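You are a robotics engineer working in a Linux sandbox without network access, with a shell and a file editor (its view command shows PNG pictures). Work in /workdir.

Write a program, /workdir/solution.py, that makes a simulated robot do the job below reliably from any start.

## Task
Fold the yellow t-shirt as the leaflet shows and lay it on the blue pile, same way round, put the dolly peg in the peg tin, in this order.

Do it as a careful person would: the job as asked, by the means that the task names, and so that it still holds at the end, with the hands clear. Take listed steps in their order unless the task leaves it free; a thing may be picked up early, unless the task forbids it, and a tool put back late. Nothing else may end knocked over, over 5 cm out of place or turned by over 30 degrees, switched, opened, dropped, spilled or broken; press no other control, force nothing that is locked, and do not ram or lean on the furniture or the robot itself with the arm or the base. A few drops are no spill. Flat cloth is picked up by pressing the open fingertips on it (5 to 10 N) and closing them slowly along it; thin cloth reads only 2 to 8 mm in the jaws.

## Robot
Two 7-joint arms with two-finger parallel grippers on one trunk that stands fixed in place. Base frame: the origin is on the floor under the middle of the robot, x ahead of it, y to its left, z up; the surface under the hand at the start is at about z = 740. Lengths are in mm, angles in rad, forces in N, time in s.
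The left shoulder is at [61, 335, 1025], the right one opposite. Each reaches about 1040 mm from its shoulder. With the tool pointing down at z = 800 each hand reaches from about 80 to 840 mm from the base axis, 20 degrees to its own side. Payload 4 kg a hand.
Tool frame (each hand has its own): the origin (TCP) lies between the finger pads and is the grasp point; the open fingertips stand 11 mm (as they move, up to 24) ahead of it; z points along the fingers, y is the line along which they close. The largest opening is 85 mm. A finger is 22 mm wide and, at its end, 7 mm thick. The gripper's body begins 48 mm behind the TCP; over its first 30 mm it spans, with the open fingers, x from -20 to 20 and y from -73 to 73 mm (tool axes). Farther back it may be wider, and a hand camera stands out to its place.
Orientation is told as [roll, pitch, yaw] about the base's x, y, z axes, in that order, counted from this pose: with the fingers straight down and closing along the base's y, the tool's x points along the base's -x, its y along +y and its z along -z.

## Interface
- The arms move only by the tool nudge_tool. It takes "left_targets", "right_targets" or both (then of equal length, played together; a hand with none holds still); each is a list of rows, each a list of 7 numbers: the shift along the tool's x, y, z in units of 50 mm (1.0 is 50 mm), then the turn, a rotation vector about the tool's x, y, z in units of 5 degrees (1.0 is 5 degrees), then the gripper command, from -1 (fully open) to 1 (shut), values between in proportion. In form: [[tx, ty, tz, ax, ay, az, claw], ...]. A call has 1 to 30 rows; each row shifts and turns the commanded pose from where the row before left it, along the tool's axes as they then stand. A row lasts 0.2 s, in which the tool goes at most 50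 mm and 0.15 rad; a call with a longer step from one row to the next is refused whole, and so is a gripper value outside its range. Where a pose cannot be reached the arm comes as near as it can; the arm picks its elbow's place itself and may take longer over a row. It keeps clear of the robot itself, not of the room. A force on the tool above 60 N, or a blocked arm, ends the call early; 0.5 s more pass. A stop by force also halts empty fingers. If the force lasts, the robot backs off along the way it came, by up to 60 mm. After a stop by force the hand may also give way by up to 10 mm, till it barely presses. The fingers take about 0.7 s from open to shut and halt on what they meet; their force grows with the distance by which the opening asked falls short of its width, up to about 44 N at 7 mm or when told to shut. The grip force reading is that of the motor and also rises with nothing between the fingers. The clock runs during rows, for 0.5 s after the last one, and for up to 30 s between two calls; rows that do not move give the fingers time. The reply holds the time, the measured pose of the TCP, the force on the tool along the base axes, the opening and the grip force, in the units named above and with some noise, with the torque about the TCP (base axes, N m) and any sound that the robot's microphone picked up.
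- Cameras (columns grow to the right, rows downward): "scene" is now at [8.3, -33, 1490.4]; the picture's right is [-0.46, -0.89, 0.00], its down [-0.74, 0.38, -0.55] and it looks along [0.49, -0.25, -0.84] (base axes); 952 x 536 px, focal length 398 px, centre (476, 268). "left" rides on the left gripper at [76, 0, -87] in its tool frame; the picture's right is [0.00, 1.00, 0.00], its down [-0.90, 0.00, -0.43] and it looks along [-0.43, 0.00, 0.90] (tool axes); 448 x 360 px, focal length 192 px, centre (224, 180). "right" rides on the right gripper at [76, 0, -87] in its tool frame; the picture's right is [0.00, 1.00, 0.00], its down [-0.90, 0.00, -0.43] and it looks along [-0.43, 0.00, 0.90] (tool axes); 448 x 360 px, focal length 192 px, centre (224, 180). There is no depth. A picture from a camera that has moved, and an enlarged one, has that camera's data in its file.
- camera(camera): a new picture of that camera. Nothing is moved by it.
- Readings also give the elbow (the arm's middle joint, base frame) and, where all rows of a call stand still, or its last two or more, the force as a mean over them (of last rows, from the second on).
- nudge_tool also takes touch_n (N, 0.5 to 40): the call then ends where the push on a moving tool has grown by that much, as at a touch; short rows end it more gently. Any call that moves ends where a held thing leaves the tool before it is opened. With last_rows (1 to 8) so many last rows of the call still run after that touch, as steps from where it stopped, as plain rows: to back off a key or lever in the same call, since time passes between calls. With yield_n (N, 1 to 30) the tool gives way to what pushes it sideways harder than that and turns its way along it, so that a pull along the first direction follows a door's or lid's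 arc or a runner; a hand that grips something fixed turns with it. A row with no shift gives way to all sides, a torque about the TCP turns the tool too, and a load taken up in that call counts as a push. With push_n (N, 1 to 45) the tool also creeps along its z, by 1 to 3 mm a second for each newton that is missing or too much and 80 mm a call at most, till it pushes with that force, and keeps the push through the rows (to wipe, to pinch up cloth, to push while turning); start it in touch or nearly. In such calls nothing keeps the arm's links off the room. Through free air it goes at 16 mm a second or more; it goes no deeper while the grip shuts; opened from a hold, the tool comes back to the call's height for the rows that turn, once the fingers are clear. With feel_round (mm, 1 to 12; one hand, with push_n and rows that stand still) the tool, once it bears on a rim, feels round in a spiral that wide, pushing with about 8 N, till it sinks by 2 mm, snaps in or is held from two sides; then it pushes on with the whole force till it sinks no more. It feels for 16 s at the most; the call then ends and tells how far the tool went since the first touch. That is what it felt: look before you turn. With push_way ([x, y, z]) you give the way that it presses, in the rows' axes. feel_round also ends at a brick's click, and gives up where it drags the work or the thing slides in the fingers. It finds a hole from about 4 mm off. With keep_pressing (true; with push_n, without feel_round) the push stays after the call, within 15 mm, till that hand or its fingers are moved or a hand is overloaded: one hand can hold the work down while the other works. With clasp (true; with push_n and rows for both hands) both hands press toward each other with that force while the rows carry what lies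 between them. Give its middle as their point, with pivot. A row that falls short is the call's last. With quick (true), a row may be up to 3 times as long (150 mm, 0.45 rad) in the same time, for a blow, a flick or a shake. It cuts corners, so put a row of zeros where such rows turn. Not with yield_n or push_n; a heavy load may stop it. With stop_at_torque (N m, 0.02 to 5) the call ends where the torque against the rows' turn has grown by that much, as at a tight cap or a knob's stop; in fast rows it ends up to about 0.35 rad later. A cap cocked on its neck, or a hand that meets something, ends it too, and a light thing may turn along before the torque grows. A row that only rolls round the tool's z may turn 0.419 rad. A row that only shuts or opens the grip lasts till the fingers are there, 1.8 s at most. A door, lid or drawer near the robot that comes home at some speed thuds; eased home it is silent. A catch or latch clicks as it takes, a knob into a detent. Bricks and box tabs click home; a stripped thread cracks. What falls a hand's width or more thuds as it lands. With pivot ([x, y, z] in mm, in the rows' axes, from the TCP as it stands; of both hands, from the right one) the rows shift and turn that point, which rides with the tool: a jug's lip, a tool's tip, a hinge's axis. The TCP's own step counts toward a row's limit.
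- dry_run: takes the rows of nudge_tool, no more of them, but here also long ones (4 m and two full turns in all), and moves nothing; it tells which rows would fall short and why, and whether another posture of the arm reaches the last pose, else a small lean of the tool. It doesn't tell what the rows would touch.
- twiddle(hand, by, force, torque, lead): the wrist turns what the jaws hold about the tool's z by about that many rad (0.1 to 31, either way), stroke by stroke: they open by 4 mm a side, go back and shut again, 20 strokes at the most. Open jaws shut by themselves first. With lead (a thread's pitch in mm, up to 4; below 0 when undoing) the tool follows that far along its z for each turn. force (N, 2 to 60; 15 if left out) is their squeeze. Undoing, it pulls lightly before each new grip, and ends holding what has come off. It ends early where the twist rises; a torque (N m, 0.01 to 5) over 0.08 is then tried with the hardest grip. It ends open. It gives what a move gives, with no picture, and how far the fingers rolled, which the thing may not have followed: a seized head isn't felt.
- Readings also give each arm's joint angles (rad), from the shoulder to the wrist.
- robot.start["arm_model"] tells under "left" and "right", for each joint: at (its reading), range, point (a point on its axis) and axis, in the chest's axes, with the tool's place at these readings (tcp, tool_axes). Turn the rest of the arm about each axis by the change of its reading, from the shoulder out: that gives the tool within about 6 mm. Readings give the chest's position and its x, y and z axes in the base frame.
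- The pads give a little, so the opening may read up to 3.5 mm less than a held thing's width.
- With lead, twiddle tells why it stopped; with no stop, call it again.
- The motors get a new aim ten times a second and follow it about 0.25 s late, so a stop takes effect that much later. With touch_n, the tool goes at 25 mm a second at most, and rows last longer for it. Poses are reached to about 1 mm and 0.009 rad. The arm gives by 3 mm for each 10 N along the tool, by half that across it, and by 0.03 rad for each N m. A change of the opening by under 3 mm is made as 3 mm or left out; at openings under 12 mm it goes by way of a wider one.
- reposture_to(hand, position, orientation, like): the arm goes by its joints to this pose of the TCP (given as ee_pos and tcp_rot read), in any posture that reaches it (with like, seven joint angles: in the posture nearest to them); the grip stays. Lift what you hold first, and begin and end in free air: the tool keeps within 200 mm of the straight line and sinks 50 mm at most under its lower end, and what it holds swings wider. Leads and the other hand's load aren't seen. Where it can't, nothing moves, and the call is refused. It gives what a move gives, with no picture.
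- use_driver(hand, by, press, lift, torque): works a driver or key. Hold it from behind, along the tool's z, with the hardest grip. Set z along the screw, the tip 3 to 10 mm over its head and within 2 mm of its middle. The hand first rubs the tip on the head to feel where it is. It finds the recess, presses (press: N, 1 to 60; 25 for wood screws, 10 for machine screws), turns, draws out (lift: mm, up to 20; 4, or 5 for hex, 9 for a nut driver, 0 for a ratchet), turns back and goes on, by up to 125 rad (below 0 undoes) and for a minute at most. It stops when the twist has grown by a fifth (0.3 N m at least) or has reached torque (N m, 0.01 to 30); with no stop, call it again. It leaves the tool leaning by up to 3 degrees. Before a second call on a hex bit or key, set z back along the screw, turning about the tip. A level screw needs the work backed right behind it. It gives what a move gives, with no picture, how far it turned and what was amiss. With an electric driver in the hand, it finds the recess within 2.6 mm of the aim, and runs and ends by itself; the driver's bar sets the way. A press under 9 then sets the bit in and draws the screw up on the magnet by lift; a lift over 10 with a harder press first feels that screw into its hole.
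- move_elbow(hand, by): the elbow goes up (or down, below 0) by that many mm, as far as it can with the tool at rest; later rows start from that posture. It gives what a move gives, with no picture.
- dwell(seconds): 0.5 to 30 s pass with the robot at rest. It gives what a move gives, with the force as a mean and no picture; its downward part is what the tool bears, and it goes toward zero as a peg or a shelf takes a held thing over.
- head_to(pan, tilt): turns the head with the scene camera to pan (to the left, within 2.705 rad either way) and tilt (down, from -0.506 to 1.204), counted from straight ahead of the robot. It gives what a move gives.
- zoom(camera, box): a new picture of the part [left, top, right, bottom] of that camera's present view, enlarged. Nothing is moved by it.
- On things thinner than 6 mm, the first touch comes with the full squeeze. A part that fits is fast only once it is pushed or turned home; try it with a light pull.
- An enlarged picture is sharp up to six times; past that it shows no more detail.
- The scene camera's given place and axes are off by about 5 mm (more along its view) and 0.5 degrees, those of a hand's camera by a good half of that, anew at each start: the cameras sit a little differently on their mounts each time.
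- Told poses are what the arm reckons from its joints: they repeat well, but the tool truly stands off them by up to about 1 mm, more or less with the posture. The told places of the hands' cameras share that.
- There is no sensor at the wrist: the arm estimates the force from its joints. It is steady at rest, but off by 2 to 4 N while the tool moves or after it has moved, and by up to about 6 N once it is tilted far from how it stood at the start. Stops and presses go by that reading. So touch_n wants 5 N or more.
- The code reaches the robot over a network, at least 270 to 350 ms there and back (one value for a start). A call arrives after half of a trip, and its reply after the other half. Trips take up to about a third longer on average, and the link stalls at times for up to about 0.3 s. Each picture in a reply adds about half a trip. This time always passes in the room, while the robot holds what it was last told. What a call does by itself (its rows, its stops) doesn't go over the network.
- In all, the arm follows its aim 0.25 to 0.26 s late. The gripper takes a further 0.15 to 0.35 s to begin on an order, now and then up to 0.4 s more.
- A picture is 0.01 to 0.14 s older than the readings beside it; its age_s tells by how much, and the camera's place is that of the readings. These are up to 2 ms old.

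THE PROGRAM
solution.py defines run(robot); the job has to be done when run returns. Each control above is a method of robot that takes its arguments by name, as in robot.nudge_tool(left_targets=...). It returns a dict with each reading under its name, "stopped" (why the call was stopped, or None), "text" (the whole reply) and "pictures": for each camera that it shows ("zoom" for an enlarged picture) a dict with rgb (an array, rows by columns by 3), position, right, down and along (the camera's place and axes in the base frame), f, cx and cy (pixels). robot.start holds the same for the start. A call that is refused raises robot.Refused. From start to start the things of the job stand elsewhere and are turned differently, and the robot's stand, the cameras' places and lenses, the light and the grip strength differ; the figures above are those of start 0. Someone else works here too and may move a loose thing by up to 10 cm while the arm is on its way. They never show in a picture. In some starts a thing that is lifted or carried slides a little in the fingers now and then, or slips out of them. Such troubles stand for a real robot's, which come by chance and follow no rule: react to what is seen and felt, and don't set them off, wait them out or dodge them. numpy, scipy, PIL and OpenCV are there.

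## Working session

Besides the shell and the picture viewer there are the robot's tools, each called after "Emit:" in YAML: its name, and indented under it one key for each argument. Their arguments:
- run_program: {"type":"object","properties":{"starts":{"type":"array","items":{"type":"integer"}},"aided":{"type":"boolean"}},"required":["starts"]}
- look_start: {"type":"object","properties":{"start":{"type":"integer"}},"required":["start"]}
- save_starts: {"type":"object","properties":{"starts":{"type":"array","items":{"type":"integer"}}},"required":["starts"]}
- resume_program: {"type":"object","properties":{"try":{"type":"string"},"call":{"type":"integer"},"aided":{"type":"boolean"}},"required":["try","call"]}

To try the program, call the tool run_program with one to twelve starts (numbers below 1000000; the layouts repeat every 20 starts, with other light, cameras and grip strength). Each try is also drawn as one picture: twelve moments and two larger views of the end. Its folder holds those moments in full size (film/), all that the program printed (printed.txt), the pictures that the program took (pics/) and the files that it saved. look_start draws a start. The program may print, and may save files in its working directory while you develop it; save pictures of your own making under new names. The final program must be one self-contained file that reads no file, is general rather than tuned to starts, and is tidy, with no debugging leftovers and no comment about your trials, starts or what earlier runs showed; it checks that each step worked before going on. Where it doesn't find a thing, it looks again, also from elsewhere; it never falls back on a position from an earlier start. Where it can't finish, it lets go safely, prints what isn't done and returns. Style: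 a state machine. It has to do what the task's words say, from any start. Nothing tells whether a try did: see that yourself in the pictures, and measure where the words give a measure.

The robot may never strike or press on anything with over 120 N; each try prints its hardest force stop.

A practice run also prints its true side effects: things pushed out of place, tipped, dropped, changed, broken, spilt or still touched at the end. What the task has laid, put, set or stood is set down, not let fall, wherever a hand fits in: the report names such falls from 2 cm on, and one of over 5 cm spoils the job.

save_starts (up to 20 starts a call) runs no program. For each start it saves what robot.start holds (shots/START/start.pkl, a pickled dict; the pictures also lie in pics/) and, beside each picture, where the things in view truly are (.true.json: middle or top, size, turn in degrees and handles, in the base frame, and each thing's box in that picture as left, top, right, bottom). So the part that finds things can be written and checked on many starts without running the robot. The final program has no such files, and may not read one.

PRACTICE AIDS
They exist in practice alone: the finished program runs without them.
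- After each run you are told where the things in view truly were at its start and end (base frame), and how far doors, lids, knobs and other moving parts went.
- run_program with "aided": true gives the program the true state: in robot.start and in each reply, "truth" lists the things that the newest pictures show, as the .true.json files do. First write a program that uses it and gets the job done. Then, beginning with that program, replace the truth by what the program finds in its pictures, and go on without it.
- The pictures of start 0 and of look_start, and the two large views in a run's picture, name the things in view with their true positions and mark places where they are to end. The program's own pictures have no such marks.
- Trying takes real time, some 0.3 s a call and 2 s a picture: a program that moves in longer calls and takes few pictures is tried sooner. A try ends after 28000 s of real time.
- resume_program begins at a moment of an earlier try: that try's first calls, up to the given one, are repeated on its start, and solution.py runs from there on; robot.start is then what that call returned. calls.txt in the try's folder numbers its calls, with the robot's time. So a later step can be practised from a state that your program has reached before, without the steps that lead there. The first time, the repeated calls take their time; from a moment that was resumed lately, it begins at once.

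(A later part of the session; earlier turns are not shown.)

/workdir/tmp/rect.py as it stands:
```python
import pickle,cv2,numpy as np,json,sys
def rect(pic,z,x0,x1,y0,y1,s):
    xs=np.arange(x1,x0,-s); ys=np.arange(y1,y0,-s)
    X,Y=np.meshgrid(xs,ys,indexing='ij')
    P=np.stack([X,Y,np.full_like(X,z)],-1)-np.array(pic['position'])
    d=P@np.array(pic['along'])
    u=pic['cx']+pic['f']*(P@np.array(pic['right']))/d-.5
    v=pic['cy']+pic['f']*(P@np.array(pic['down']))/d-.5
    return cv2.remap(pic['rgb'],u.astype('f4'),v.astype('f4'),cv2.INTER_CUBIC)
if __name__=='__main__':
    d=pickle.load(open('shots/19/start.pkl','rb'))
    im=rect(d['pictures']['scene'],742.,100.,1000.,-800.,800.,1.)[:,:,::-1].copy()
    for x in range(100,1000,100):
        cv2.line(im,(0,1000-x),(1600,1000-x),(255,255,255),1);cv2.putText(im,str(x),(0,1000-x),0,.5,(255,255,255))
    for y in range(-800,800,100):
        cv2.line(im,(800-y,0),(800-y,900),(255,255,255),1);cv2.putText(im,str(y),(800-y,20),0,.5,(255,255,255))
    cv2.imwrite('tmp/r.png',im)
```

```bash
cd /workdir && grep -h -A2 "^carry" runs/03[6-9]*/log.txt | cut -c1-130; python3 tmp/top.py '03[6-9]' 1900 1.7 i=-1
```

```text
carry t=34.7 real=49 
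    l [ 830.3  173.3 1175.    90.   -60.    -5.     0. ] tip[ 830.1  169.4 1174.2] F[-0.3, -2.4, -3.2] w3.5 g23.4 j[0.42, 0.51, 0.
    r [ 830.3 -173.3 1175.   -90.   -60.     5.     0. ] tip[ 830.  -167.4 1176.2] F[-0.6, 3.6, 0.7] w3.2 g24.7 j[0.42, 0.51, 0.09
carry t=40.2 real=98 
    l [395.3 173.3 750.   90.  -20.    0.    0. ] tip[397.  171.9 751.1] F[-0.3, -7.5, -0.9] w3.2 g22.7 j[1.06, 0.65, 0.61, 2.44, 
    r [ 395.3 -173.3  750.   -90.   -20.     0.     0. ] tip[ 396.4 -171.   750.6] F[0.3, 7.2, 1.2] w3.2 g24.7 j[1.05, 0.65, 0.61,
--
carry t=31.1 real=42 
    l [ 517.2  211.1 1011.    93.1  -17.8   -4.5    0. ] tip[ 517.2  211.1 1011. ] F[1.5, -1.5, -1.7] w0.0 g17.3 j[0.29, 0.22, -0.
    r [ 517.  -131.1 1010.8  -92.9  -17.9    4.6    0. ] tip[ 517.  -131.1 1010.8] F[0.5, -0.8, 0.2] w3.6 g20.8 j[0.48, 0.3, -0.12
--
carry t=34.6 real=54 
    l [ 830.3  183.3 1175.    90.   -60.    -5.     0. ] tip[ 828.9  176.  1175.2] F[-1.1, -5.6, -1.0] w3.5 g23.5 j[0.4, 0.5, 0.1,
    r [ 830.3 -183.3 1175.   -90.   -60.     5.     0. ] tip[ 828.9 -173.4 1176.2] F[-1.3, 7.1, 1.9] w3.2 g24.7 j[0.4, 0.5, 0.08, 
carry t=40.0 real=92 
    l [395.3 183.3 750.   90.  -20.    0.    0. ] tip[399.5 180.8 749.9] F[1.4, -12.0, 0.9] w3.2 g22.8 j[1.04, 0.66, 0.62, 2.46, 0
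    r [ 395.3 -183.3  750.   -90.   -20.     0.     0. ] tip[ 399.6 -178.6  749.8] F[1.3, 10.9, 2.7] w3.2 g24.7 j[1.03, 0.66, 0.62
--
carry t=30.8 real=37 
    l [523.7 222.6 970.2  97.2 -14.   -3.6   0. ] tip[523.7 222.6 970.2] F[1.3, -0.9, -1.4] w0.0 g17.3 j[0.24, 0.29, -0.1, 1.72, 0
    r [ 523.5 -130.   970.1  -97.4  -14.4    3.7    0. ] tip[ 523.5 -130.   970.1] F[0.2, -1.7, -0.5] w3.6 g20.8 j[0.45, 0.37, -0.
```

View /workdir/tmp/a.png

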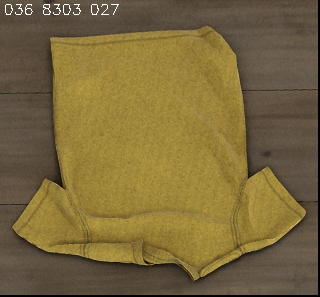

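```bash
cd /workdir && cp core.py solution.py && wc -l core.py && sed -n 1,420p core.py
```

```text
1164 core.py
"""Fold the yellow t-shirt as the leaflet shows, lay it on the blue pile, put the peg in the tin.

Lengths are in mm and angles in degrees, in the robot's base frame.
"""
import re
from collections import Counter, namedtuple
from contextlib import suppress
from enum import Enum

import cv2
import numpy as np
from scipy.optimize import least_squares
from scipy.spatial import cKDTree
from scipy.spatial.transform import Rotation

# The things.
TABLE = 740.0
CLOTH = TABLE + 3
PILE_TOP = TABLE + 42
TIN_FLOOR, TIN_RIM, TIN_WIDTH = TABLE + 4, TABLE + 35, 75.0
FOLDED_WIDTH, FOLDED_LENGTH = 180.0, 220.0      # from the leaflet
TOLERANCE = 17.0                                # from the leaflet

# The robot.
SIDE = {"left": 1, "right": -1}
OTHER = {"left": "right", "right": "left"}
FINGERS_DOWN = np.diag([-1.0, 1.0, -1.0])
TCP_TO_TIP, WRIST_TO_TIP = 23.5, 333.0
MIN_STRETCH, MAX_STRETCH = 268.0, 712.0         # from shoulder to wrist
HEAD_PAN, HEAD_TILT = -0.08, 1.06               # rad
ROWS_PER_CALL = 30

# How cloth is pinched: the inner fingertip stands `depth` inside the edge.
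# Jaws that read less than `thickness` have missed a layer.
Pinch = namedtuple("Pinch", "depth opening force thickness")
SHOULDER_PINCH = Pinch(30, 38, 7, 2.75)
SIDE_PINCH = Pinch(29, 33, 7, 1.5)
HEM_PINCH = Pinch(28, 36, 7, 1.8)
BUNDLE_PINCH = Pinch(40, 50, 9, 5.0)

# How it is folded.
SHOULDER_GRIP = 160.0                           # from the shirt's middle line
SLEEVE_TURN, HEM_TURN = 104.5, 109.5            # the hands swing round these lines
HEM_FOLD = 21.0                                 # and round this one, past half the shirt's length
LAY_END = 24.0                                  # the hands end this far inside the pile's edge
LAY_DRAG = 27.0                                 # the collar lands this far out and is drawn in
BUNDLE_YAW = {"left": 90.0, "right": -270.0}    # both hand cameras on the side of the pile
PATS = ((-40, -45, 90), (-40, 0, 90), (-40, 45, 90), (65, 0, 0))    # u, v and yaw on the pile
PEG_GRIP = 5.0                                  # fingertips above the peg's underside
ATTEMPTS = 4


class Trouble(Exception):
    """A step did not go as it should."""


class FellShort(Trouble):
    """An arm could not reach a pose."""


# ---------------------------------------------------------------- plane geometry

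Box = namedtuple("Box", "centre angle length width")


def unit(angle):
    return np.array([np.cos(np.radians(angle)), np.sin(np.radians(angle))])


def bearing(vector):
    return float(np.degrees(np.arctan2(vector[1], vector[0])))


def wrap(angle, about=0.0, period=360.0):
    return (angle - about + period / 2) % period - period / 2 + about


def distance(a, b):
    return float(np.linalg.norm(np.asarray(a) - b))


def mirrored(vector, normal):
    return vector - 2 * (vector @ normal) * normal


def bounding_box(points):
    centre, size, angle = cv2.minAreaRect(points.astype("f4"))
    angle += 90 * (size[1] > size[0])
    return Box(np.array(centre), wrap(angle, period=180), max(size), min(size))


def ends_of(box):
    return box.centre + np.outer([-0.5, 0.5], box.length * unit(box.angle))


def normals(outline):
    along = np.roll(outline, -5, 0) - np.roll(outline, 5, 0)
    along /= np.maximum(np.linalg.norm(along, axis=1, keepdims=True), 1e-6)
    normal = np.c_[along[:, 1], -along[:, 0]]
    return normal if np.sum((outline - outline.mean(0)) * normal) > 0 else -normal


def edge_near(outline, point):
    """The outline's point next to `point`, and the direction that leads out there."""
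    nearest = np.argmin(np.linalg.norm(outline - point, axis=1))
    around = outline[np.linalg.norm(outline - outline[nearest], axis=1) < 18]
    centre = around.mean(0)
    out = np.linalg.svd(around - centre)[2][1]
    out *= np.sign(out @ normals(outline)[nearest])
    return outline[nearest] + out * ((centre - outline[nearest]) @ out), bearing(out)


class Shape:
    """An outline in its own frame: u runs along `angle`, v to the left of it."""

    def __init__(self, outline, angle):
        self.outline, self.angle = outline, angle
        self.eu, self.ev = unit(angle), unit(angle + 90)
        self.u, self.v = outline @ self.eu, outline @ self.ev
        self.area = cv2.contourArea(outline.astype("f4"))

    def at(self, u, v):
        return u * self.eu + v * self.ev

    def side(self, u0, u1, sign):
        """v as a line in u, along the left (1) or right (-1) edge."""
        return self._fit(self.u, self.v, u0, u1, sign)

    def end(self, v0, v1, sign):
        """u as a line in v, along the front (1) or back (-1) edge."""
        return self._fit(self.v, self.u, v0, v1, sign)

    @staticmethod
    def _fit(a, b, a0, a1, sign):
        x = np.linspace(a0, a1, 30)
        y = np.array([sign * np.max(sign * b[abs(a - t) < 1.5], initial=-1e4) for t in x])
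        i, j = np.triu_indices(30, 8)
        slope = np.median((y[j] - y[i]) / (x[j] - x[i]))
        return np.poly1d([slope, np.median(y - slope * x)])


class Garment(Shape):
    """A shape squared to its straight sides; u runs from the collar to the `foot`."""

    def __init__(self, outline, angle, straight=(200, 40), square_to=(1, -1)):
        for _ in range(4):
            super().__init__(outline, angle)
            top = np.percentile(self.u, 92)
            self.edge = {s: self.side(top - straight[0], top - straight[1], s) for s in (1, -1)}
            angle += np.degrees(np.arctan(np.mean([self.edge[s][1] for s in square_to])))
        self.waist = top - np.mean(straight)
        self.middle = np.mean([edge(self.waist) for edge in self.edge.values()])
        self.half = self.edge[1](self.waist) - self.middle
        self.foot = self.end(self.middle - 0.75 * self.half, self.middle + 0.75 * self.half, 1)
        self.collar = self.u.min()
        self.length = self.foot(self.middle) - self.collar

    def between_sides(self, u0, u1):
        u = (u0 + u1) / 2
        return self.at(u, (self.side(u0, u1, 1)(u) + self.side(u0, u1, -1)(u)) / 2)


class Bundle(Garment):
    """A folded shirt."""

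    def __init__(self, outline, angle):
        super().__init__(outline, angle, straight=(170, 25))
        self.centre = self.at(self.collar + self.length / 2, self.middle)

    def collar_is_back(self):
        """The neckline makes that end hollow."""
        back = self.end(self.middle - 20, self.middle + 20, -1)(self.middle) - self.u.min()
        front = self.u.max() - self.end(self.middle - 20, self.middle + 20, 1)(self.middle)
        return back > front


# ---------------------------------------------------------------- poses of a hand
# A pose is [x, y, z of the fingertips, yaw, lean toward x, lean toward y, opening].

def pose(xy, z, yaw, lean=(0, 0), opening=0.0):
    return np.array([xy[0], xy[1], z, yaw, lean[0], lean[1], opening], float)


def alter(p, shift=(0, 0), up=0.0, z=None, lean=None, opening=None):
    return pose(p[:2] + shift, (p[2] if z is None else z) + up, p[3],
                p[4:6] if lean is None else lean, p[6] if opening is None else opening)


def leaning(lean):
    return Rotation.from_rotvec([-lean[1], lean[0], 0], degrees=True).as_matrix()


def axes(p):
    return leaning(p[4:6]) @ Rotation.from_euler("z", p[3], degrees=True).as_matrix() @ FINGERS_DOWN


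def tcp(p):
    return p[:3] - TCP_TO_TIP * axes(p)[:, 2]


def pose_from_axes(tip, tool, yaw_about, opening):
    back = -tool[:, 2]
    tilt = np.degrees(np.arccos(np.clip(back[2], -1, 1)))
    lean = tilt * back[:2] / max(np.linalg.norm(back[:2]), 1e-9)
    upright = leaning(lean).T @ tool @ FINGERS_DOWN
    return pose(tip, tip[2], wrap(bearing(upright[:, 0]), yaw_about), lean, opening)


def tipped(p, lean):
    """The pose tilted as a whole about its fingertips."""
    return pose_from_axes(p[:3], leaning(lean) @ axes(p), p[3], p[6])


def shoulder(hand):
    return np.array([61.0, 335.0 * SIDE[hand], 1025.0])


def arm_vector(hand, p):
    return p[:3] - WRIST_TO_TIP * axes(p)[:, 2] - shoulder(hand)


def stretch(hand, p):
    return np.linalg.norm(arm_vector(hand, p))


def reachable(hand, p, along=None):
    """The pose, leant as little as is needed to bring the wrist within the arm's range."""
    if MIN_STRETCH <= stretch(hand, p) <= MAX_STRETCH:
        return p
    if along is None:
        along = unit(bearing(arm_vector(hand, p)))
    nearest = []
    for extra in np.arange(0.5, 55, 0.5):
        for sign in (1, -1):
            q = alter(p, lean=p[4:6] + sign * extra * along)
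            miss = max(MIN_STRETCH - stretch(hand, q), stretch(hand, q) - MAX_STRETCH)
            if miss <= 0:
                return q
            nearest.append((miss + 0.3 * extra, q))
    return min(nearest, key=lambda item: item[0])[1]


def upright_pose(hand, xy, z, angle, opening):
    """Fingers down and closing across `angle`, whichever way round is easier for the wrist."""
    easy = bearing(xy - shoulder(hand)[:2]) + SIDE[hand] * 115
    return pose(xy, z, wrap(angle, easy, 180), opening=opening)


def rest_pose(hand):
    return pose((400, SIDE[hand] * 500), TABLE + 140, SIDE[hand] * 90, opening=30)


def corner_drop(lean):
    """How far a leaning fingertip's lower corner is below its middle."""
    return 11 * np.sin(np.radians(lean))


def on_cloth(p, clearance=3.0):
    """The pose lowered till the lower corner of a fingertip is just above the table."""
    return alter(p, z=TABLE + clearance + corner_drop(np.linalg.norm(p[4:6])))


def pinch_pose(hand, edge, outward, yaw_about, pinch, lean=0.0):
    """Open fingertips astride the cloth's edge, leaning along that edge only."""
    along = unit(outward + 90)
    if along @ (shoulder(hand)[:2] - edge) < 0:
        along = -along
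    centre = edge - unit(outward) * (pinch.depth - pinch.opening / 2)
    p = pose(centre, TABLE + 5, wrap(outward - 90, yaw_about, 180), along * lean, pinch.opening)
    return on_cloth(reachable(hand, p, along))


def arc(start, end, steps):
    """Poses that take a flap of cloth over its fold line, slack enough not to pull on it."""
    height = 0.38 * distance(start[:2], end[:2])
    path = []
    for t in np.arange(1, steps + 1) / steps:
        p = start + (end - start) * t
        p[:2] = start[:2] + (end - start)[:2] * (1 - np.cos(np.pi * t)) / 2
        path.append(alter(p, up=height * np.sin(np.pi * t), opening=0))
    return path


# ---------------------------------------------------------------- the arms

class Arms:
    """Moves both hands through poses; raises Trouble where they do not get there."""

    def __init__(self, robot):
        self.robot, self.reading = robot, robot.start
        self.now = {}
        self.trail = None           # the way that pinched cloth has come
        self.holding = None         # the hand that holds the peg
        for hand, side in SIDE.items():
            azimuth = bearing(self.reading[hand + "_ee_pos"] - shoulder(hand))
            twist = np.degrees(self.reading[hand + "_joint angles"][6])
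            self.now[hand] = self.measured(hand, azimuth + side * (180 - twist), min(self.width(hand), 85))

    def width(self, hand):
        return self.reading[hand + "_width"]

    def frame(self, hand):
        turn = Rotation.from_euler("xyz", self.reading[hand + "_tcp_rot"]).as_matrix()
        return np.array(self.reading[hand + "_ee_pos"], float), turn @ FINGERS_DOWN

    def measured(self, hand, yaw_about, opening):
        place, tool = self.frame(hand)
        return pose_from_axes(place + TCP_TO_TIP * tool[:, 2], tool, yaw_about, opening)

    def rows(self, hand, path):
        place, tool = self.frame(hand)
        rows = []
        for p in path:
            turn = Rotation.from_matrix(tool.T @ axes(p)).as_rotvec(degrees=True)
            grip = np.clip(1 - 2 * p[6] / 85, -1, 1)
            rows.append([float(x) for x in (*(tool.T @ (tcp(p) - place) / 50), *(turn / 5), grip)])
            place, tool = tcp(p), axes(p)
        return rows

    def send(self, paths, **options):
        """One call. Tells what kept the hands from the paths' ends, if anything did."""
        targets = {hand + "_targets": self.rows(hand, path) for hand, path in paths.items()}
        self.reading = self.robot.nudge_tool(**targets, **options)
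        leeway = 30 if "push_n" in options else 12
        short = any(distance(self.frame(hand)[0], tcp(path[-1])) > leeway for hand, path in paths.items())
        why = self.reading["stopped"] or ("a hand fell short" if short else None)
        for hand, path in paths.items():
            p = path[-1]
            if why:
                p = min(path, key=lambda q: distance(self.frame(hand)[0], tcp(q)))
                p = self.measured(hand, p[3], p[6])
            self.now[hand] = p
        return why

    def play(self, paths, **options):
        count = max(len(path) for path in paths.values())
        for first in range(0, count, ROWS_PER_CALL):
            why = self.send({h: path[first:first + ROWS_PER_CALL] for h, path in paths.items()}, **options)
            lost = re.search(r"row (\d+).*left the tool", why or "")
            if lost and not (self.trail or self.holding):
                # Cloth that was only touched has come off the fingertips.
                rest = {hand: path[first + int(lost[1]):] or path[-1:] for hand, path in paths.items()}
                return self.play(self.plan(rest), **options)
            if why:
                raise Trouble(why) if self.reading["stopped"] else FellShort(why)

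    def plan(self, keys, step=46.0):
        """Rows through the key poses, in step for both hands and within the limits of a row."""
        paths = {hand: [self.now[hand]] for hand in keys}
        start = {hand: self.now[hand] for hand in keys}
        for i in range(max(len(poses) for poses in keys.values())):
            goal = {hand: poses[min(i, len(poses) - 1)] for hand, poses in keys.items()}
            gaps = {hand: goal[hand] - start[hand] for hand in keys}
            least = max(max(np.linalg.norm(g[:3]) / step, np.linalg.norm(g[3:6]) / 7.8) for g in gaps.values())
            for count in range(max(1, int(np.ceil(least))), 150):
                legs = {hand: [reachable(hand, start[hand] + gap * j / count) for j in range(count + 1)]
                        for hand, gap in gaps.items()}
                if all(distance(tcp(a), tcp(b)) < 48
                       and Rotation.from_matrix(axes(a).T @ axes(b)).magnitude() < 0.14
                       for leg in legs.values() for a, b in zip(leg, leg[1:])):
                    break
            for hand in keys:
                paths[hand] += legs[hand][1:]
            start = goal
        return {hand: path[1:] for hand, path in paths.items()}

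    def move(self, keys, step=46.0):
        self.play(self.plan(keys, step))

    def move_roughly(self, keys):
        """For empty hands that only have to get away: each goes as far as its arm allows."""
        try:
            self.move(keys)
        except FellShort:
            for hand, poses in keys.items():
                with suppress(FellShort):
                    self.move({hand: [alter(self.now[hand], z=poses[-1][2], opening=poses[-1][6])]})

    def touch_down(self, hand, z):
        """Sinks toward z till something is felt; gives the height reached."""
        goal = alter(self.now[hand], z=z)
        self.send(self.plan({hand: [goal]}, step=5), touch_n=8)
        self.now[hand] = self.measured(hand, goal[3], goal[6])
        return self.now[hand][2]

    def grip(self, hand, opening, up=0.0):
        self.play({hand: [alter(self.now[hand], up=up, opening=opening)] * 5})

    def pinch(self, hands, pinch):
        """Presses the fingertips on the cloth, closes them slowly along it and eases off the table."""
        shares = (1, 1, 0.8, 0.6, 0.4, 0.2, 0, 0)
        poses = {hand: self.now[hand] for hand in hands}
        for attempt in range(ATTEMPTS - 1):
            if attempt:
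                poses = {hand: alter(p, opening=p[6] + 6) for hand, p in poses.items()}
                self.move({hand: [alter(p, up=6)] * 6 + [p] for hand, p in poses.items()})
            self.play({hand: [alter(p, opening=p[6] * share) for share in shares] for hand, p in poses.items()},
                      push_n=pinch.force)
            self.move({hand: [alter(p, up=9, opening=0)] for hand, p in poses.items()})
            poses = {hand: p for hand, p in poses.items() if self.width(hand) < pinch.thickness}
            if not poses:
                break
        self.trail = {hand: [self.now[hand]] for hand in hands}
        self.check_cloth()

    def check_cloth(self):
        for hand in self.trail:
            if self.width(hand) < 0.8:
                raise Trouble(f"the {hand} hand holds no cloth")

    def carry(self, keys, step=46.0, settle=0):
        """Moves pinched cloth, and notes the way so that it can be taken back."""
        paths = {hand: path + path[-1:] * settle for hand, path in self.plan(keys, step).items()}
        for hand, path in paths.items():
            self.trail[hand] += path
        self.play(paths)
        self.check_cloth()

    def take_back(self):
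        """Lays pinched cloth down again along the way that it came."""
```

```bash
cd /workdir && sed -n 420,800p core.py
```

```text
        """Lays pinched cloth down again along the way that it came."""
        hand = next(iter(self.trail))
        reached = int(np.argmin([distance(p[:3], self.now[hand][:3]) for p in self.trail[hand]]))
        self.move({hand: trail[reached::-1] for hand, trail in self.trail.items()})

    def release(self, keys):
        """Waits at the first key pose for the fingers to open, then goes through the others."""
        self.trail = self.holding = None
        self.move_roughly({hand: poses[:1] * 4 + poses for hand, poses in keys.items()})

    def reposture(self, hand):
        p = rest_pose(hand)
        try:
            self.reading = self.robot.reposture_to(
                hand=hand, position=tcp(p).tolist(),
                orientation=Rotation.from_matrix(axes(p) @ FINGERS_DOWN).as_euler("xyz").tolist(),
                like=[-0.46, 0.33, 0.0, 1.9, 0.0, 1.0, 2.03])
        except self.robot.Refused:
            return False
        self.now[hand] = self.measured(hand, p[3], self.now[hand][6])
        return distance(self.now[hand][:3], p[:3]) < 12

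    def rest(self, *hands):
        """Brings hands to their rest, in the posture from which all steps begin."""
        for hand in hands or SIDE:
            if not self.reposture(hand):
                self.move_roughly({hand: [alter(self.now[hand], z=TABLE + 200), rest_pose(hand)]})
                if not self.reposture(hand):
                    raise Trouble(f"the {hand} arm does not get to its rest")

    def withdraw(self, last=None):
        """Moves the hands apart and to their rest; `last` has to unwind on its way."""
        keys = {}
        for hand, p in self.now.items():
            outward = SIDE[hand] * np.clip(SIDE[hand] * (rest_pose(hand)[1] - p[1]), 0, 80)
            keys[hand] = [alter(p, (min(0, 520 - p[0]), outward), z=TABLE + 140)]
        if last:
            keys[last] = [rest_pose(last)]
        self.move_roughly(keys)
        self.rest(*sorted(SIDE, key=lambda hand: hand == last))


# ---------------------------------------------------------------- seeing
# Pictures are mapped onto level planes, at one pixel to the millimetre.

ORIGIN = np.array([100.0, -850.0])
GRID = np.stack(np.mgrid[0:850, 0:1650], -1) + ORIGIN
WORK_AREA = (abs(GRID[..., 0] - 480) < 200) & (abs(GRID[..., 1] + 100) < 600)
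CAMERAS = ("scene", "left", "right")


class View:
    """A picture and its camera; `fix` corrects the camera's place and turn."""

    def __init__(self, picture, camera, fix=np.zeros(6)):
        self.picture, self.camera = picture, camera
        told = np.array([picture["right"], picture["down"], picture["along"]], float).T
        self.place = np.array(picture["position"], float) + told @ fix[:3]
        self.axes = told @ Rotation.from_rotvec(fix[3:], degrees=True).as_matrix()
        self.centre = np.array([picture["cx"], picture["cy"]]) - 0.5

    def pixels(self, xy, z):
        q = (np.concatenate([xy, np.full(xy.shape[:-1] + (1,), z)], -1) - self.place) @ self.axes
        return self.centre + self.picture["f"] * q[..., :2] / np.maximum(q[..., 2:], 1.0)

    def on_plane(self, pixels, z):
        rays = np.c_[(pixels - self.centre) / self.picture["f"], np.ones(len(pixels))] @ self.axes.T
        return self.place[:2] + rays[:, :2] * (z - self.place[2]) / rays[:, 2:]

    def channels(self, z):
        uv = self.pixels(GRID, z).astype("f4")
        plane = cv2.remap(self.picture["rgb"], uv[..., 0], uv[..., 1], cv2.INTER_LINEAR)
        return cv2.GaussianBlur(plane.astype("f4"), (0, 0), 1.0).transpose(2, 0, 1)


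def morph(mask, operation, size):
    disc = cv2.getStructuringElement(cv2.MORPH_ELLIPSE, (size, size))
    return cv2.morphologyEx(mask.astype("u1"), operation, disc) > 0


def opened(mask, size):
    return morph(mask, cv2.MORPH_OPEN, size)


def closed(mask, size):
    return morph(mask, cv2.MORPH_CLOSE, size)


def outlines(mask, least_area):
    """The borders of the mask's patches, the largest first."""
    contours = cv2.findContours(mask.astype("u1"), cv2.RETR_EXTERNAL, cv2.CHAIN_APPROX_NONE)[0]
    return [contour[:, 0, ::-1] + ORIGIN for contour in sorted(contours, key=cv2.contourArea, reverse=True)
            if cv2.contourArea(contour) > least_area]


def filled(outline):
    mask = np.zeros(GRID.shape[:2], "u1")
    return cv2.fillPoly(mask, [np.round(outline - ORIGIN)[:, ::-1].astype("i4")], 1) > 0


def yellow(r, g, b):
    score = g - 1.25 * b
    sure = opened((score > 0.22 * g + 12) & (r > 0.9 * g) & (r < 1.4 * g), 7)
    if not sure.any():
        return sure
    return opened((score > 0.4 * np.median(score[sure])) & (r > 0.85 * g) & (r < 1.5 * g), 5)


def blue(r, g, b):
    return opened((b > 1.3 * r + 4) & (b > 1.1 * g), 7)


def red(r, g, b):
    return opened(closed((r > 1.75 * g) & (r > 1.75 * b) & (r > 25), 9), 5)


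def wood(r, g, b):
    """Bare table: about as warm in colour as most of what is in the middle of the work area."""
    plain = (g > 25) & (r < 1.6 * g) & (b > 0.58 * g) & (b < 1.15 * g)
    warmth = r / np.maximum(b, 1)
    sample = warmth[plain & WORK_AREA]
    return plain & (warmth > np.median(sample) / 1.22) if sample.size else plain


def shirt_edges(view, z=CLOTH):
    """The yellow cloth's outline, and which of its points lie against bare table."""
    channels = view.channels(z)
    found = outlines(yellow(*channels), 5000)
    if not found:
        return None
    outward = normals(found[0])
    i, j = np.clip(found[0] + 6 * outward - ORIGIN, 0, np.array(GRID.shape[:2]) - 1).astype(int).T
    return found[0] + 0.5 * outward, wood(*channels)[i, j]


def find_shirt(view, z=CLOTH):
    """The cloth's outline, if most of it is in plain sight."""
    edges = shirt_edges(view, z)
    return edges[0] if edges and edges[1].mean() > 0.6 else None


def shows_print(view, outline):
    return np.sum(red(*view.channels(CLOTH)) & filled(outline)) > 1500


def find_bundle(view, colour, low, high, margin):
    """A folded shirt, collar away from the robot: what has its colour both at its foot and at its top."""
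    for outline in outlines(colour(*view.channels(low)) & colour(*view.channels(high)), 20000):
        bundle = Bundle(outline, 180)
        if (abs(2 * bundle.half - FOLDED_WIDTH) < margin and abs(bundle.length - FOLDED_LENGTH) < margin
                and bundle.area > (1 - margin / 150) * 2 * bundle.half * bundle.length):
            return bundle
    return None


def find_pile(view):
    return find_bundle(view, blue, TABLE + 4, PILE_TOP - 6, margin=20)


def find_shirt_on_pile(view):
    return find_bundle(view, yellow, PILE_TOP + 4, PILE_TOP + 22, margin=50)


def find_tin(view):
    """What is red at the height of the rim, and red or behind the pile at the tin's foot."""
    foot = view.channels(TABLE + 2)
    for outline in outlines(red(*view.channels(TIN_RIM)) & closed(red(*foot) | blue(*foot) | yellow(*foot), 9), 4000):
        box = bounding_box(outline)
        hull = cv2.contourArea(cv2.convexHull(outline.astype("f4")))
        if 126 < box.length < 152 and 64 < box.width < 105 and hull > 0.85 * box.length * box.width:
            # The far rim is the true one: the near wall adds to the patch where the pile hides its foot.
            away = unit(wrap(box.angle + 90, bearing(box.centre - view.place[:2]), 180))
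            return box._replace(centre=box.centre + away * (box.width - TIN_WIDTH) / 2, width=TIN_WIDTH)
    return None


def peg_candidates(view):
    """Short bars of wood that are warmer in colour than what lies round them, each with its likeness to the peg."""
    r, g, b = view.channels(TABLE + 12)
    table = wood(r, g, b)
    if not table.any():
        return []
    shirt = morph(opened((b < 0.58 * g) & (r < 1.45 * g), 19), cv2.MORPH_DILATE, 11)
    ground = table | shirt | red(r, g, b) | blue(r, g, b)
    bars = []
    for warmth in (r - b, 255 * (r - b) / (r + b + 20)):       # the second is the same in light and shade
        warmth = np.clip(warmth, 0, 255) * (r < 1.65 * g)
        usual = np.maximum(cv2.medianBlur(warmth.astype("u1"), 61), max(0.9 * np.median(warmth[table]), 1))
        contrast = warmth / usual - 1
        for least in (0.2, 0.33, 0.5):
            for outline in outlines(opened(closed(opened((contrast > least) & ~shirt, 3), 11), 7), 600):
                box = bounding_box(outline)
                if 72 < box.length < 112 and 10 < box.width < 32:
                    inside = filled(outline)
                    around = morph(inside, cv2.MORPH_DILATE, 31) & ~inside
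                    size = np.exp(-((box.length - 93) / 22) ** 2 - ((box.width - 18) / 16) ** 2)
                    shape = size * (inside.sum() / (box.length * box.width)) ** 2
                    bars.append((min(contrast[inside].mean(), 0.7) * shape * ground[around].mean() ** 2, box))
    return bars


def find_peg(view, plausible):
    bars = [bar for bar in peg_candidates(view) if bar[0] > 0.12 and plausible(bar[1].centre)]
    return max(bars, key=lambda bar: bar[0])[1] if bars else None


def find_free_spot(view, wish, barred=False):
    """The place next to `wish` with bare table all round it."""
    bare = closed(wood(*view.channels(TABLE)), 15) & ~np.asarray(barred)
    spots = GRID[cv2.distanceTransform(bare.astype("u1"), cv2.DIST_L2, 5) > 65]
    gaps = np.linalg.norm(spots - wish, axis=1)
    return spots[np.argmin(gaps)] if np.any(gaps < 150) else None


def calibrate(views):
    """Corrections of the cameras' mounts that make the shirt's outline agree with the first view."""
    spread = np.array([[5, 5, 8, 0.5, 0.5, 0.5]] + [[3, 3, 4, 0.3, 0.3, 0.3]] * 2).ravel()
    seen = [(view, shirt_edges(view)) for view in views]
    seen = [(view, view.pixels(edges[0], CLOTH), edges[1]) for view, edges in seen if edges]

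    def on_table(fixes, k, pick=slice(None)):
        view, pixels, _ = seen[k]
        fix = fixes.reshape(3, 6)[CAMERAS.index(view.camera)]
        return View(view.picture, view.camera, fix).on_plane(pixels[pick], CLOTH)

    def misfit(fixes):
        gaps = [np.sum((on_table(fixes, k, i) - on_table(fixes, 0, j)) * outward[j], 1) / 3 for k, i, j in pairs]
        return np.concatenate(gaps + [0.7 * fixes / spread])

    fixes = np.zeros(18)
    for gate in (25, 12, 6, 4):
        reference, free = on_table(fixes, 0), np.flatnonzero(seen[0][2])
        outward, tree, pairs = normals(reference), cKDTree(reference[free]), []
        for k in range(1, len(seen)):
            points = on_table(fixes, k)
            gap, j = tree.query(points)
            alike = np.sum(normals(points) * outward[free[j]], 1) > 0.85
            i = np.flatnonzero(seen[k][2] & (gap < gate) & alike)[::4]
            pairs.append((k, i, free[j[i]]))
        fixes = least_squares(misfit, fixes, loss="soft_l1", x_scale=spread).x
    return dict(zip(CAMERAS, fixes.reshape(3, 6)))


class Eyes:
    """Takes pictures, and looks from other places for what they do not show."""

    def __init__(self, robot, arms):
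        self.robot, self.arms = robot, arms
        self.fix = {camera: np.zeros(6) for camera in CAMERAS}
        self.last = self.scene = None

    def turn_head(self, pan=HEAD_PAN):
        self.robot.head_to(pan=pan, tilt=HEAD_TILT)

    def look(self, camera="scene"):
        self.last = View(self.robot.camera(camera=camera)["pictures"][camera], camera, self.fix[camera])
        if camera == "scene":
            self.scene = self.last
        return self.last

    def look_closely(self, centre, reach):
        corners = self.scene.pixels(centre + reach * np.array([[1, 1], [1, -1], [-1, 1], [-1, -1]]), TABLE)
        size = np.array(self.scene.picture["rgb"].shape[1::-1]) - 1
        box = np.clip([corners.min(0), corners.max(0)], 0, size).astype(int).ravel().tolist()
        self.last = View(self.robot.zoom(camera="scene", box=box)["pictures"]["zoom"], "scene", self.fix["scene"])
        return self.last

    def search(self, name, find, first=None):
        """What `find` makes of the first view that shows the thing. The hands must be free."""
        found = find(first or self.look())
        for attempt in (self.with_hands_raised, self.with_head_turned, self.with_hand_cameras):
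            if found is None:
                found = attempt(find)
        if found is None:
            raise Trouble(f"the {name} is not to be seen")
        return found

    def with_hands_raised(self, find):
        self.arms.move({hand: [alter(rest_pose(hand), up=170)] for hand in SIDE})
        found = find(self.look())
        self.arms.move({hand: [rest_pose(hand)] for hand in SIDE})
        return found

    def with_head_turned(self, find):
        found = None
        for pan in (HEAD_PAN + 0.6, HEAD_PAN - 0.6):
            if found is None:
                self.turn_head(pan)
                found = find(self.look())
        self.turn_head()
        self.look()
        return found

    def with_hand_cameras(self, find):
        found = None
        for hand, side in SIDE.items():
            for y in (500, 330, 160):
                if found is None:
                    self.arms.move({hand: [pose((450, side * y), TABLE + 230, side * 90, opening=85)]})
                    found = find(self.look(hand))
            self.arms.rest(hand)
        return found

    def check_unmoved(self, outline, z=CLOTH):
        """The arms can only hide cloth: where it shows beyond its outline, it has been moved."""
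        beyond = yellow(*self.look().channels(z)) & ~morph(filled(outline), cv2.MORPH_DILATE, 13)
        near = morph(filled(outline), cv2.MORPH_DILATE, 41)
        if np.sum(beyond & near) > 400:
            raise Trouble("the shirt has been moved")


# ---------------------------------------------------------------- the job

class State(Enum):
    SURVEY = "find the things"
    CLEAR_PEG = "move the peg out of the shirt's way"
    TURN_FACE_DOWN = "spread the shirt face down"
    FOLD_RIGHT = "fold its right side in"
    FOLD_LEFT = "fold its left side in"
    FOLD_HEM = "fold its hem up to the collar"
    LAY_ON_PILE = "turn it over onto the pile"
    SMOOTH = "pat it flat"
    CHECK_PILE = "check that it lies square on the pile"
    LOOK_FOR_PEG = "find the peg"
    PASS_PEG = "bring the peg within reach of the right hand"
    PEG_TO_TIN = "put the peg in the tin"
    DONE = "done"


AFTER_TROUBLE = {State.CLEAR_PEG: State.SURVEY, State.TURN_FACE_DOWN: State.SURVEY, State.SMOOTH: State.CHECK_PILE,
                 State.PASS_PEG: State.LOOK_FOR_PEG, State.PEG_TO_TIN: State.LOOK_FOR_PEG}


class Job:
    """The state machine: each state is a method that does its step and names the next state."""

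    def __init__(self, robot):
        self.robot = robot
        self.arms = Arms(robot)
        self.eyes = Eyes(robot, self.arms)
        self.start_views = [View(robot.start["pictures"][hand], hand) for hand in SIDE]
        self.visits = Counter()
        self.overview = self.shirt = self.spread = self.pile = self.peg = self.tin = None
        self.place = None           # where the collar of the face-down shirt is to lie
        self.no_peg_at = []         # places where a closer look showed no peg

    def run(self):
        state = State.SURVEY
        while state is not State.DONE:
            self.visits[state] += 1
            if self.visits[state] > ATTEMPTS * (2 if state in AFTER_TROUBLE.values() else 1):
                steps = list(State)
                print("Not done:", "; ".join(step.value for step in steps[steps.index(state):-1]))
                return
            try:
                state = getattr(self, state.name.lower())()
            except (Trouble, ValueError, self.robot.Refused) as trouble:
                print(f"Could not {state.value}: {trouble}")
                self.let_go_safely()
                state = AFTER_TROUBLE.get(state, state)

    def let_go_safely(self):
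        """Sets down whatever is held and takes the hands away; goes on even if a part fails."""
        arms = self.arms

        def put_down():
            if arms.trail:
                arms.take_back()
            elif arms.holding and self.holds_peg():
                arms.touch_down(arms.holding, TABLE + PEG_GRIP - 2)

        def lift_off():
            opened_hands = {hand: alter(p, opening=max(p[6], 28)) for hand, p in arms.now.items()}
            arms.release({hand: [p, alter(p, z=max(p[2], TABLE + 140))] for hand, p in opened_hands.items()})

        for part in (put_down, lift_off, arms.withdraw):
            try:
                part()
            except (Trouble, self.robot.Refused) as trouble:
                print(f"While letting go: {trouble}")
        self.start_views = []
```

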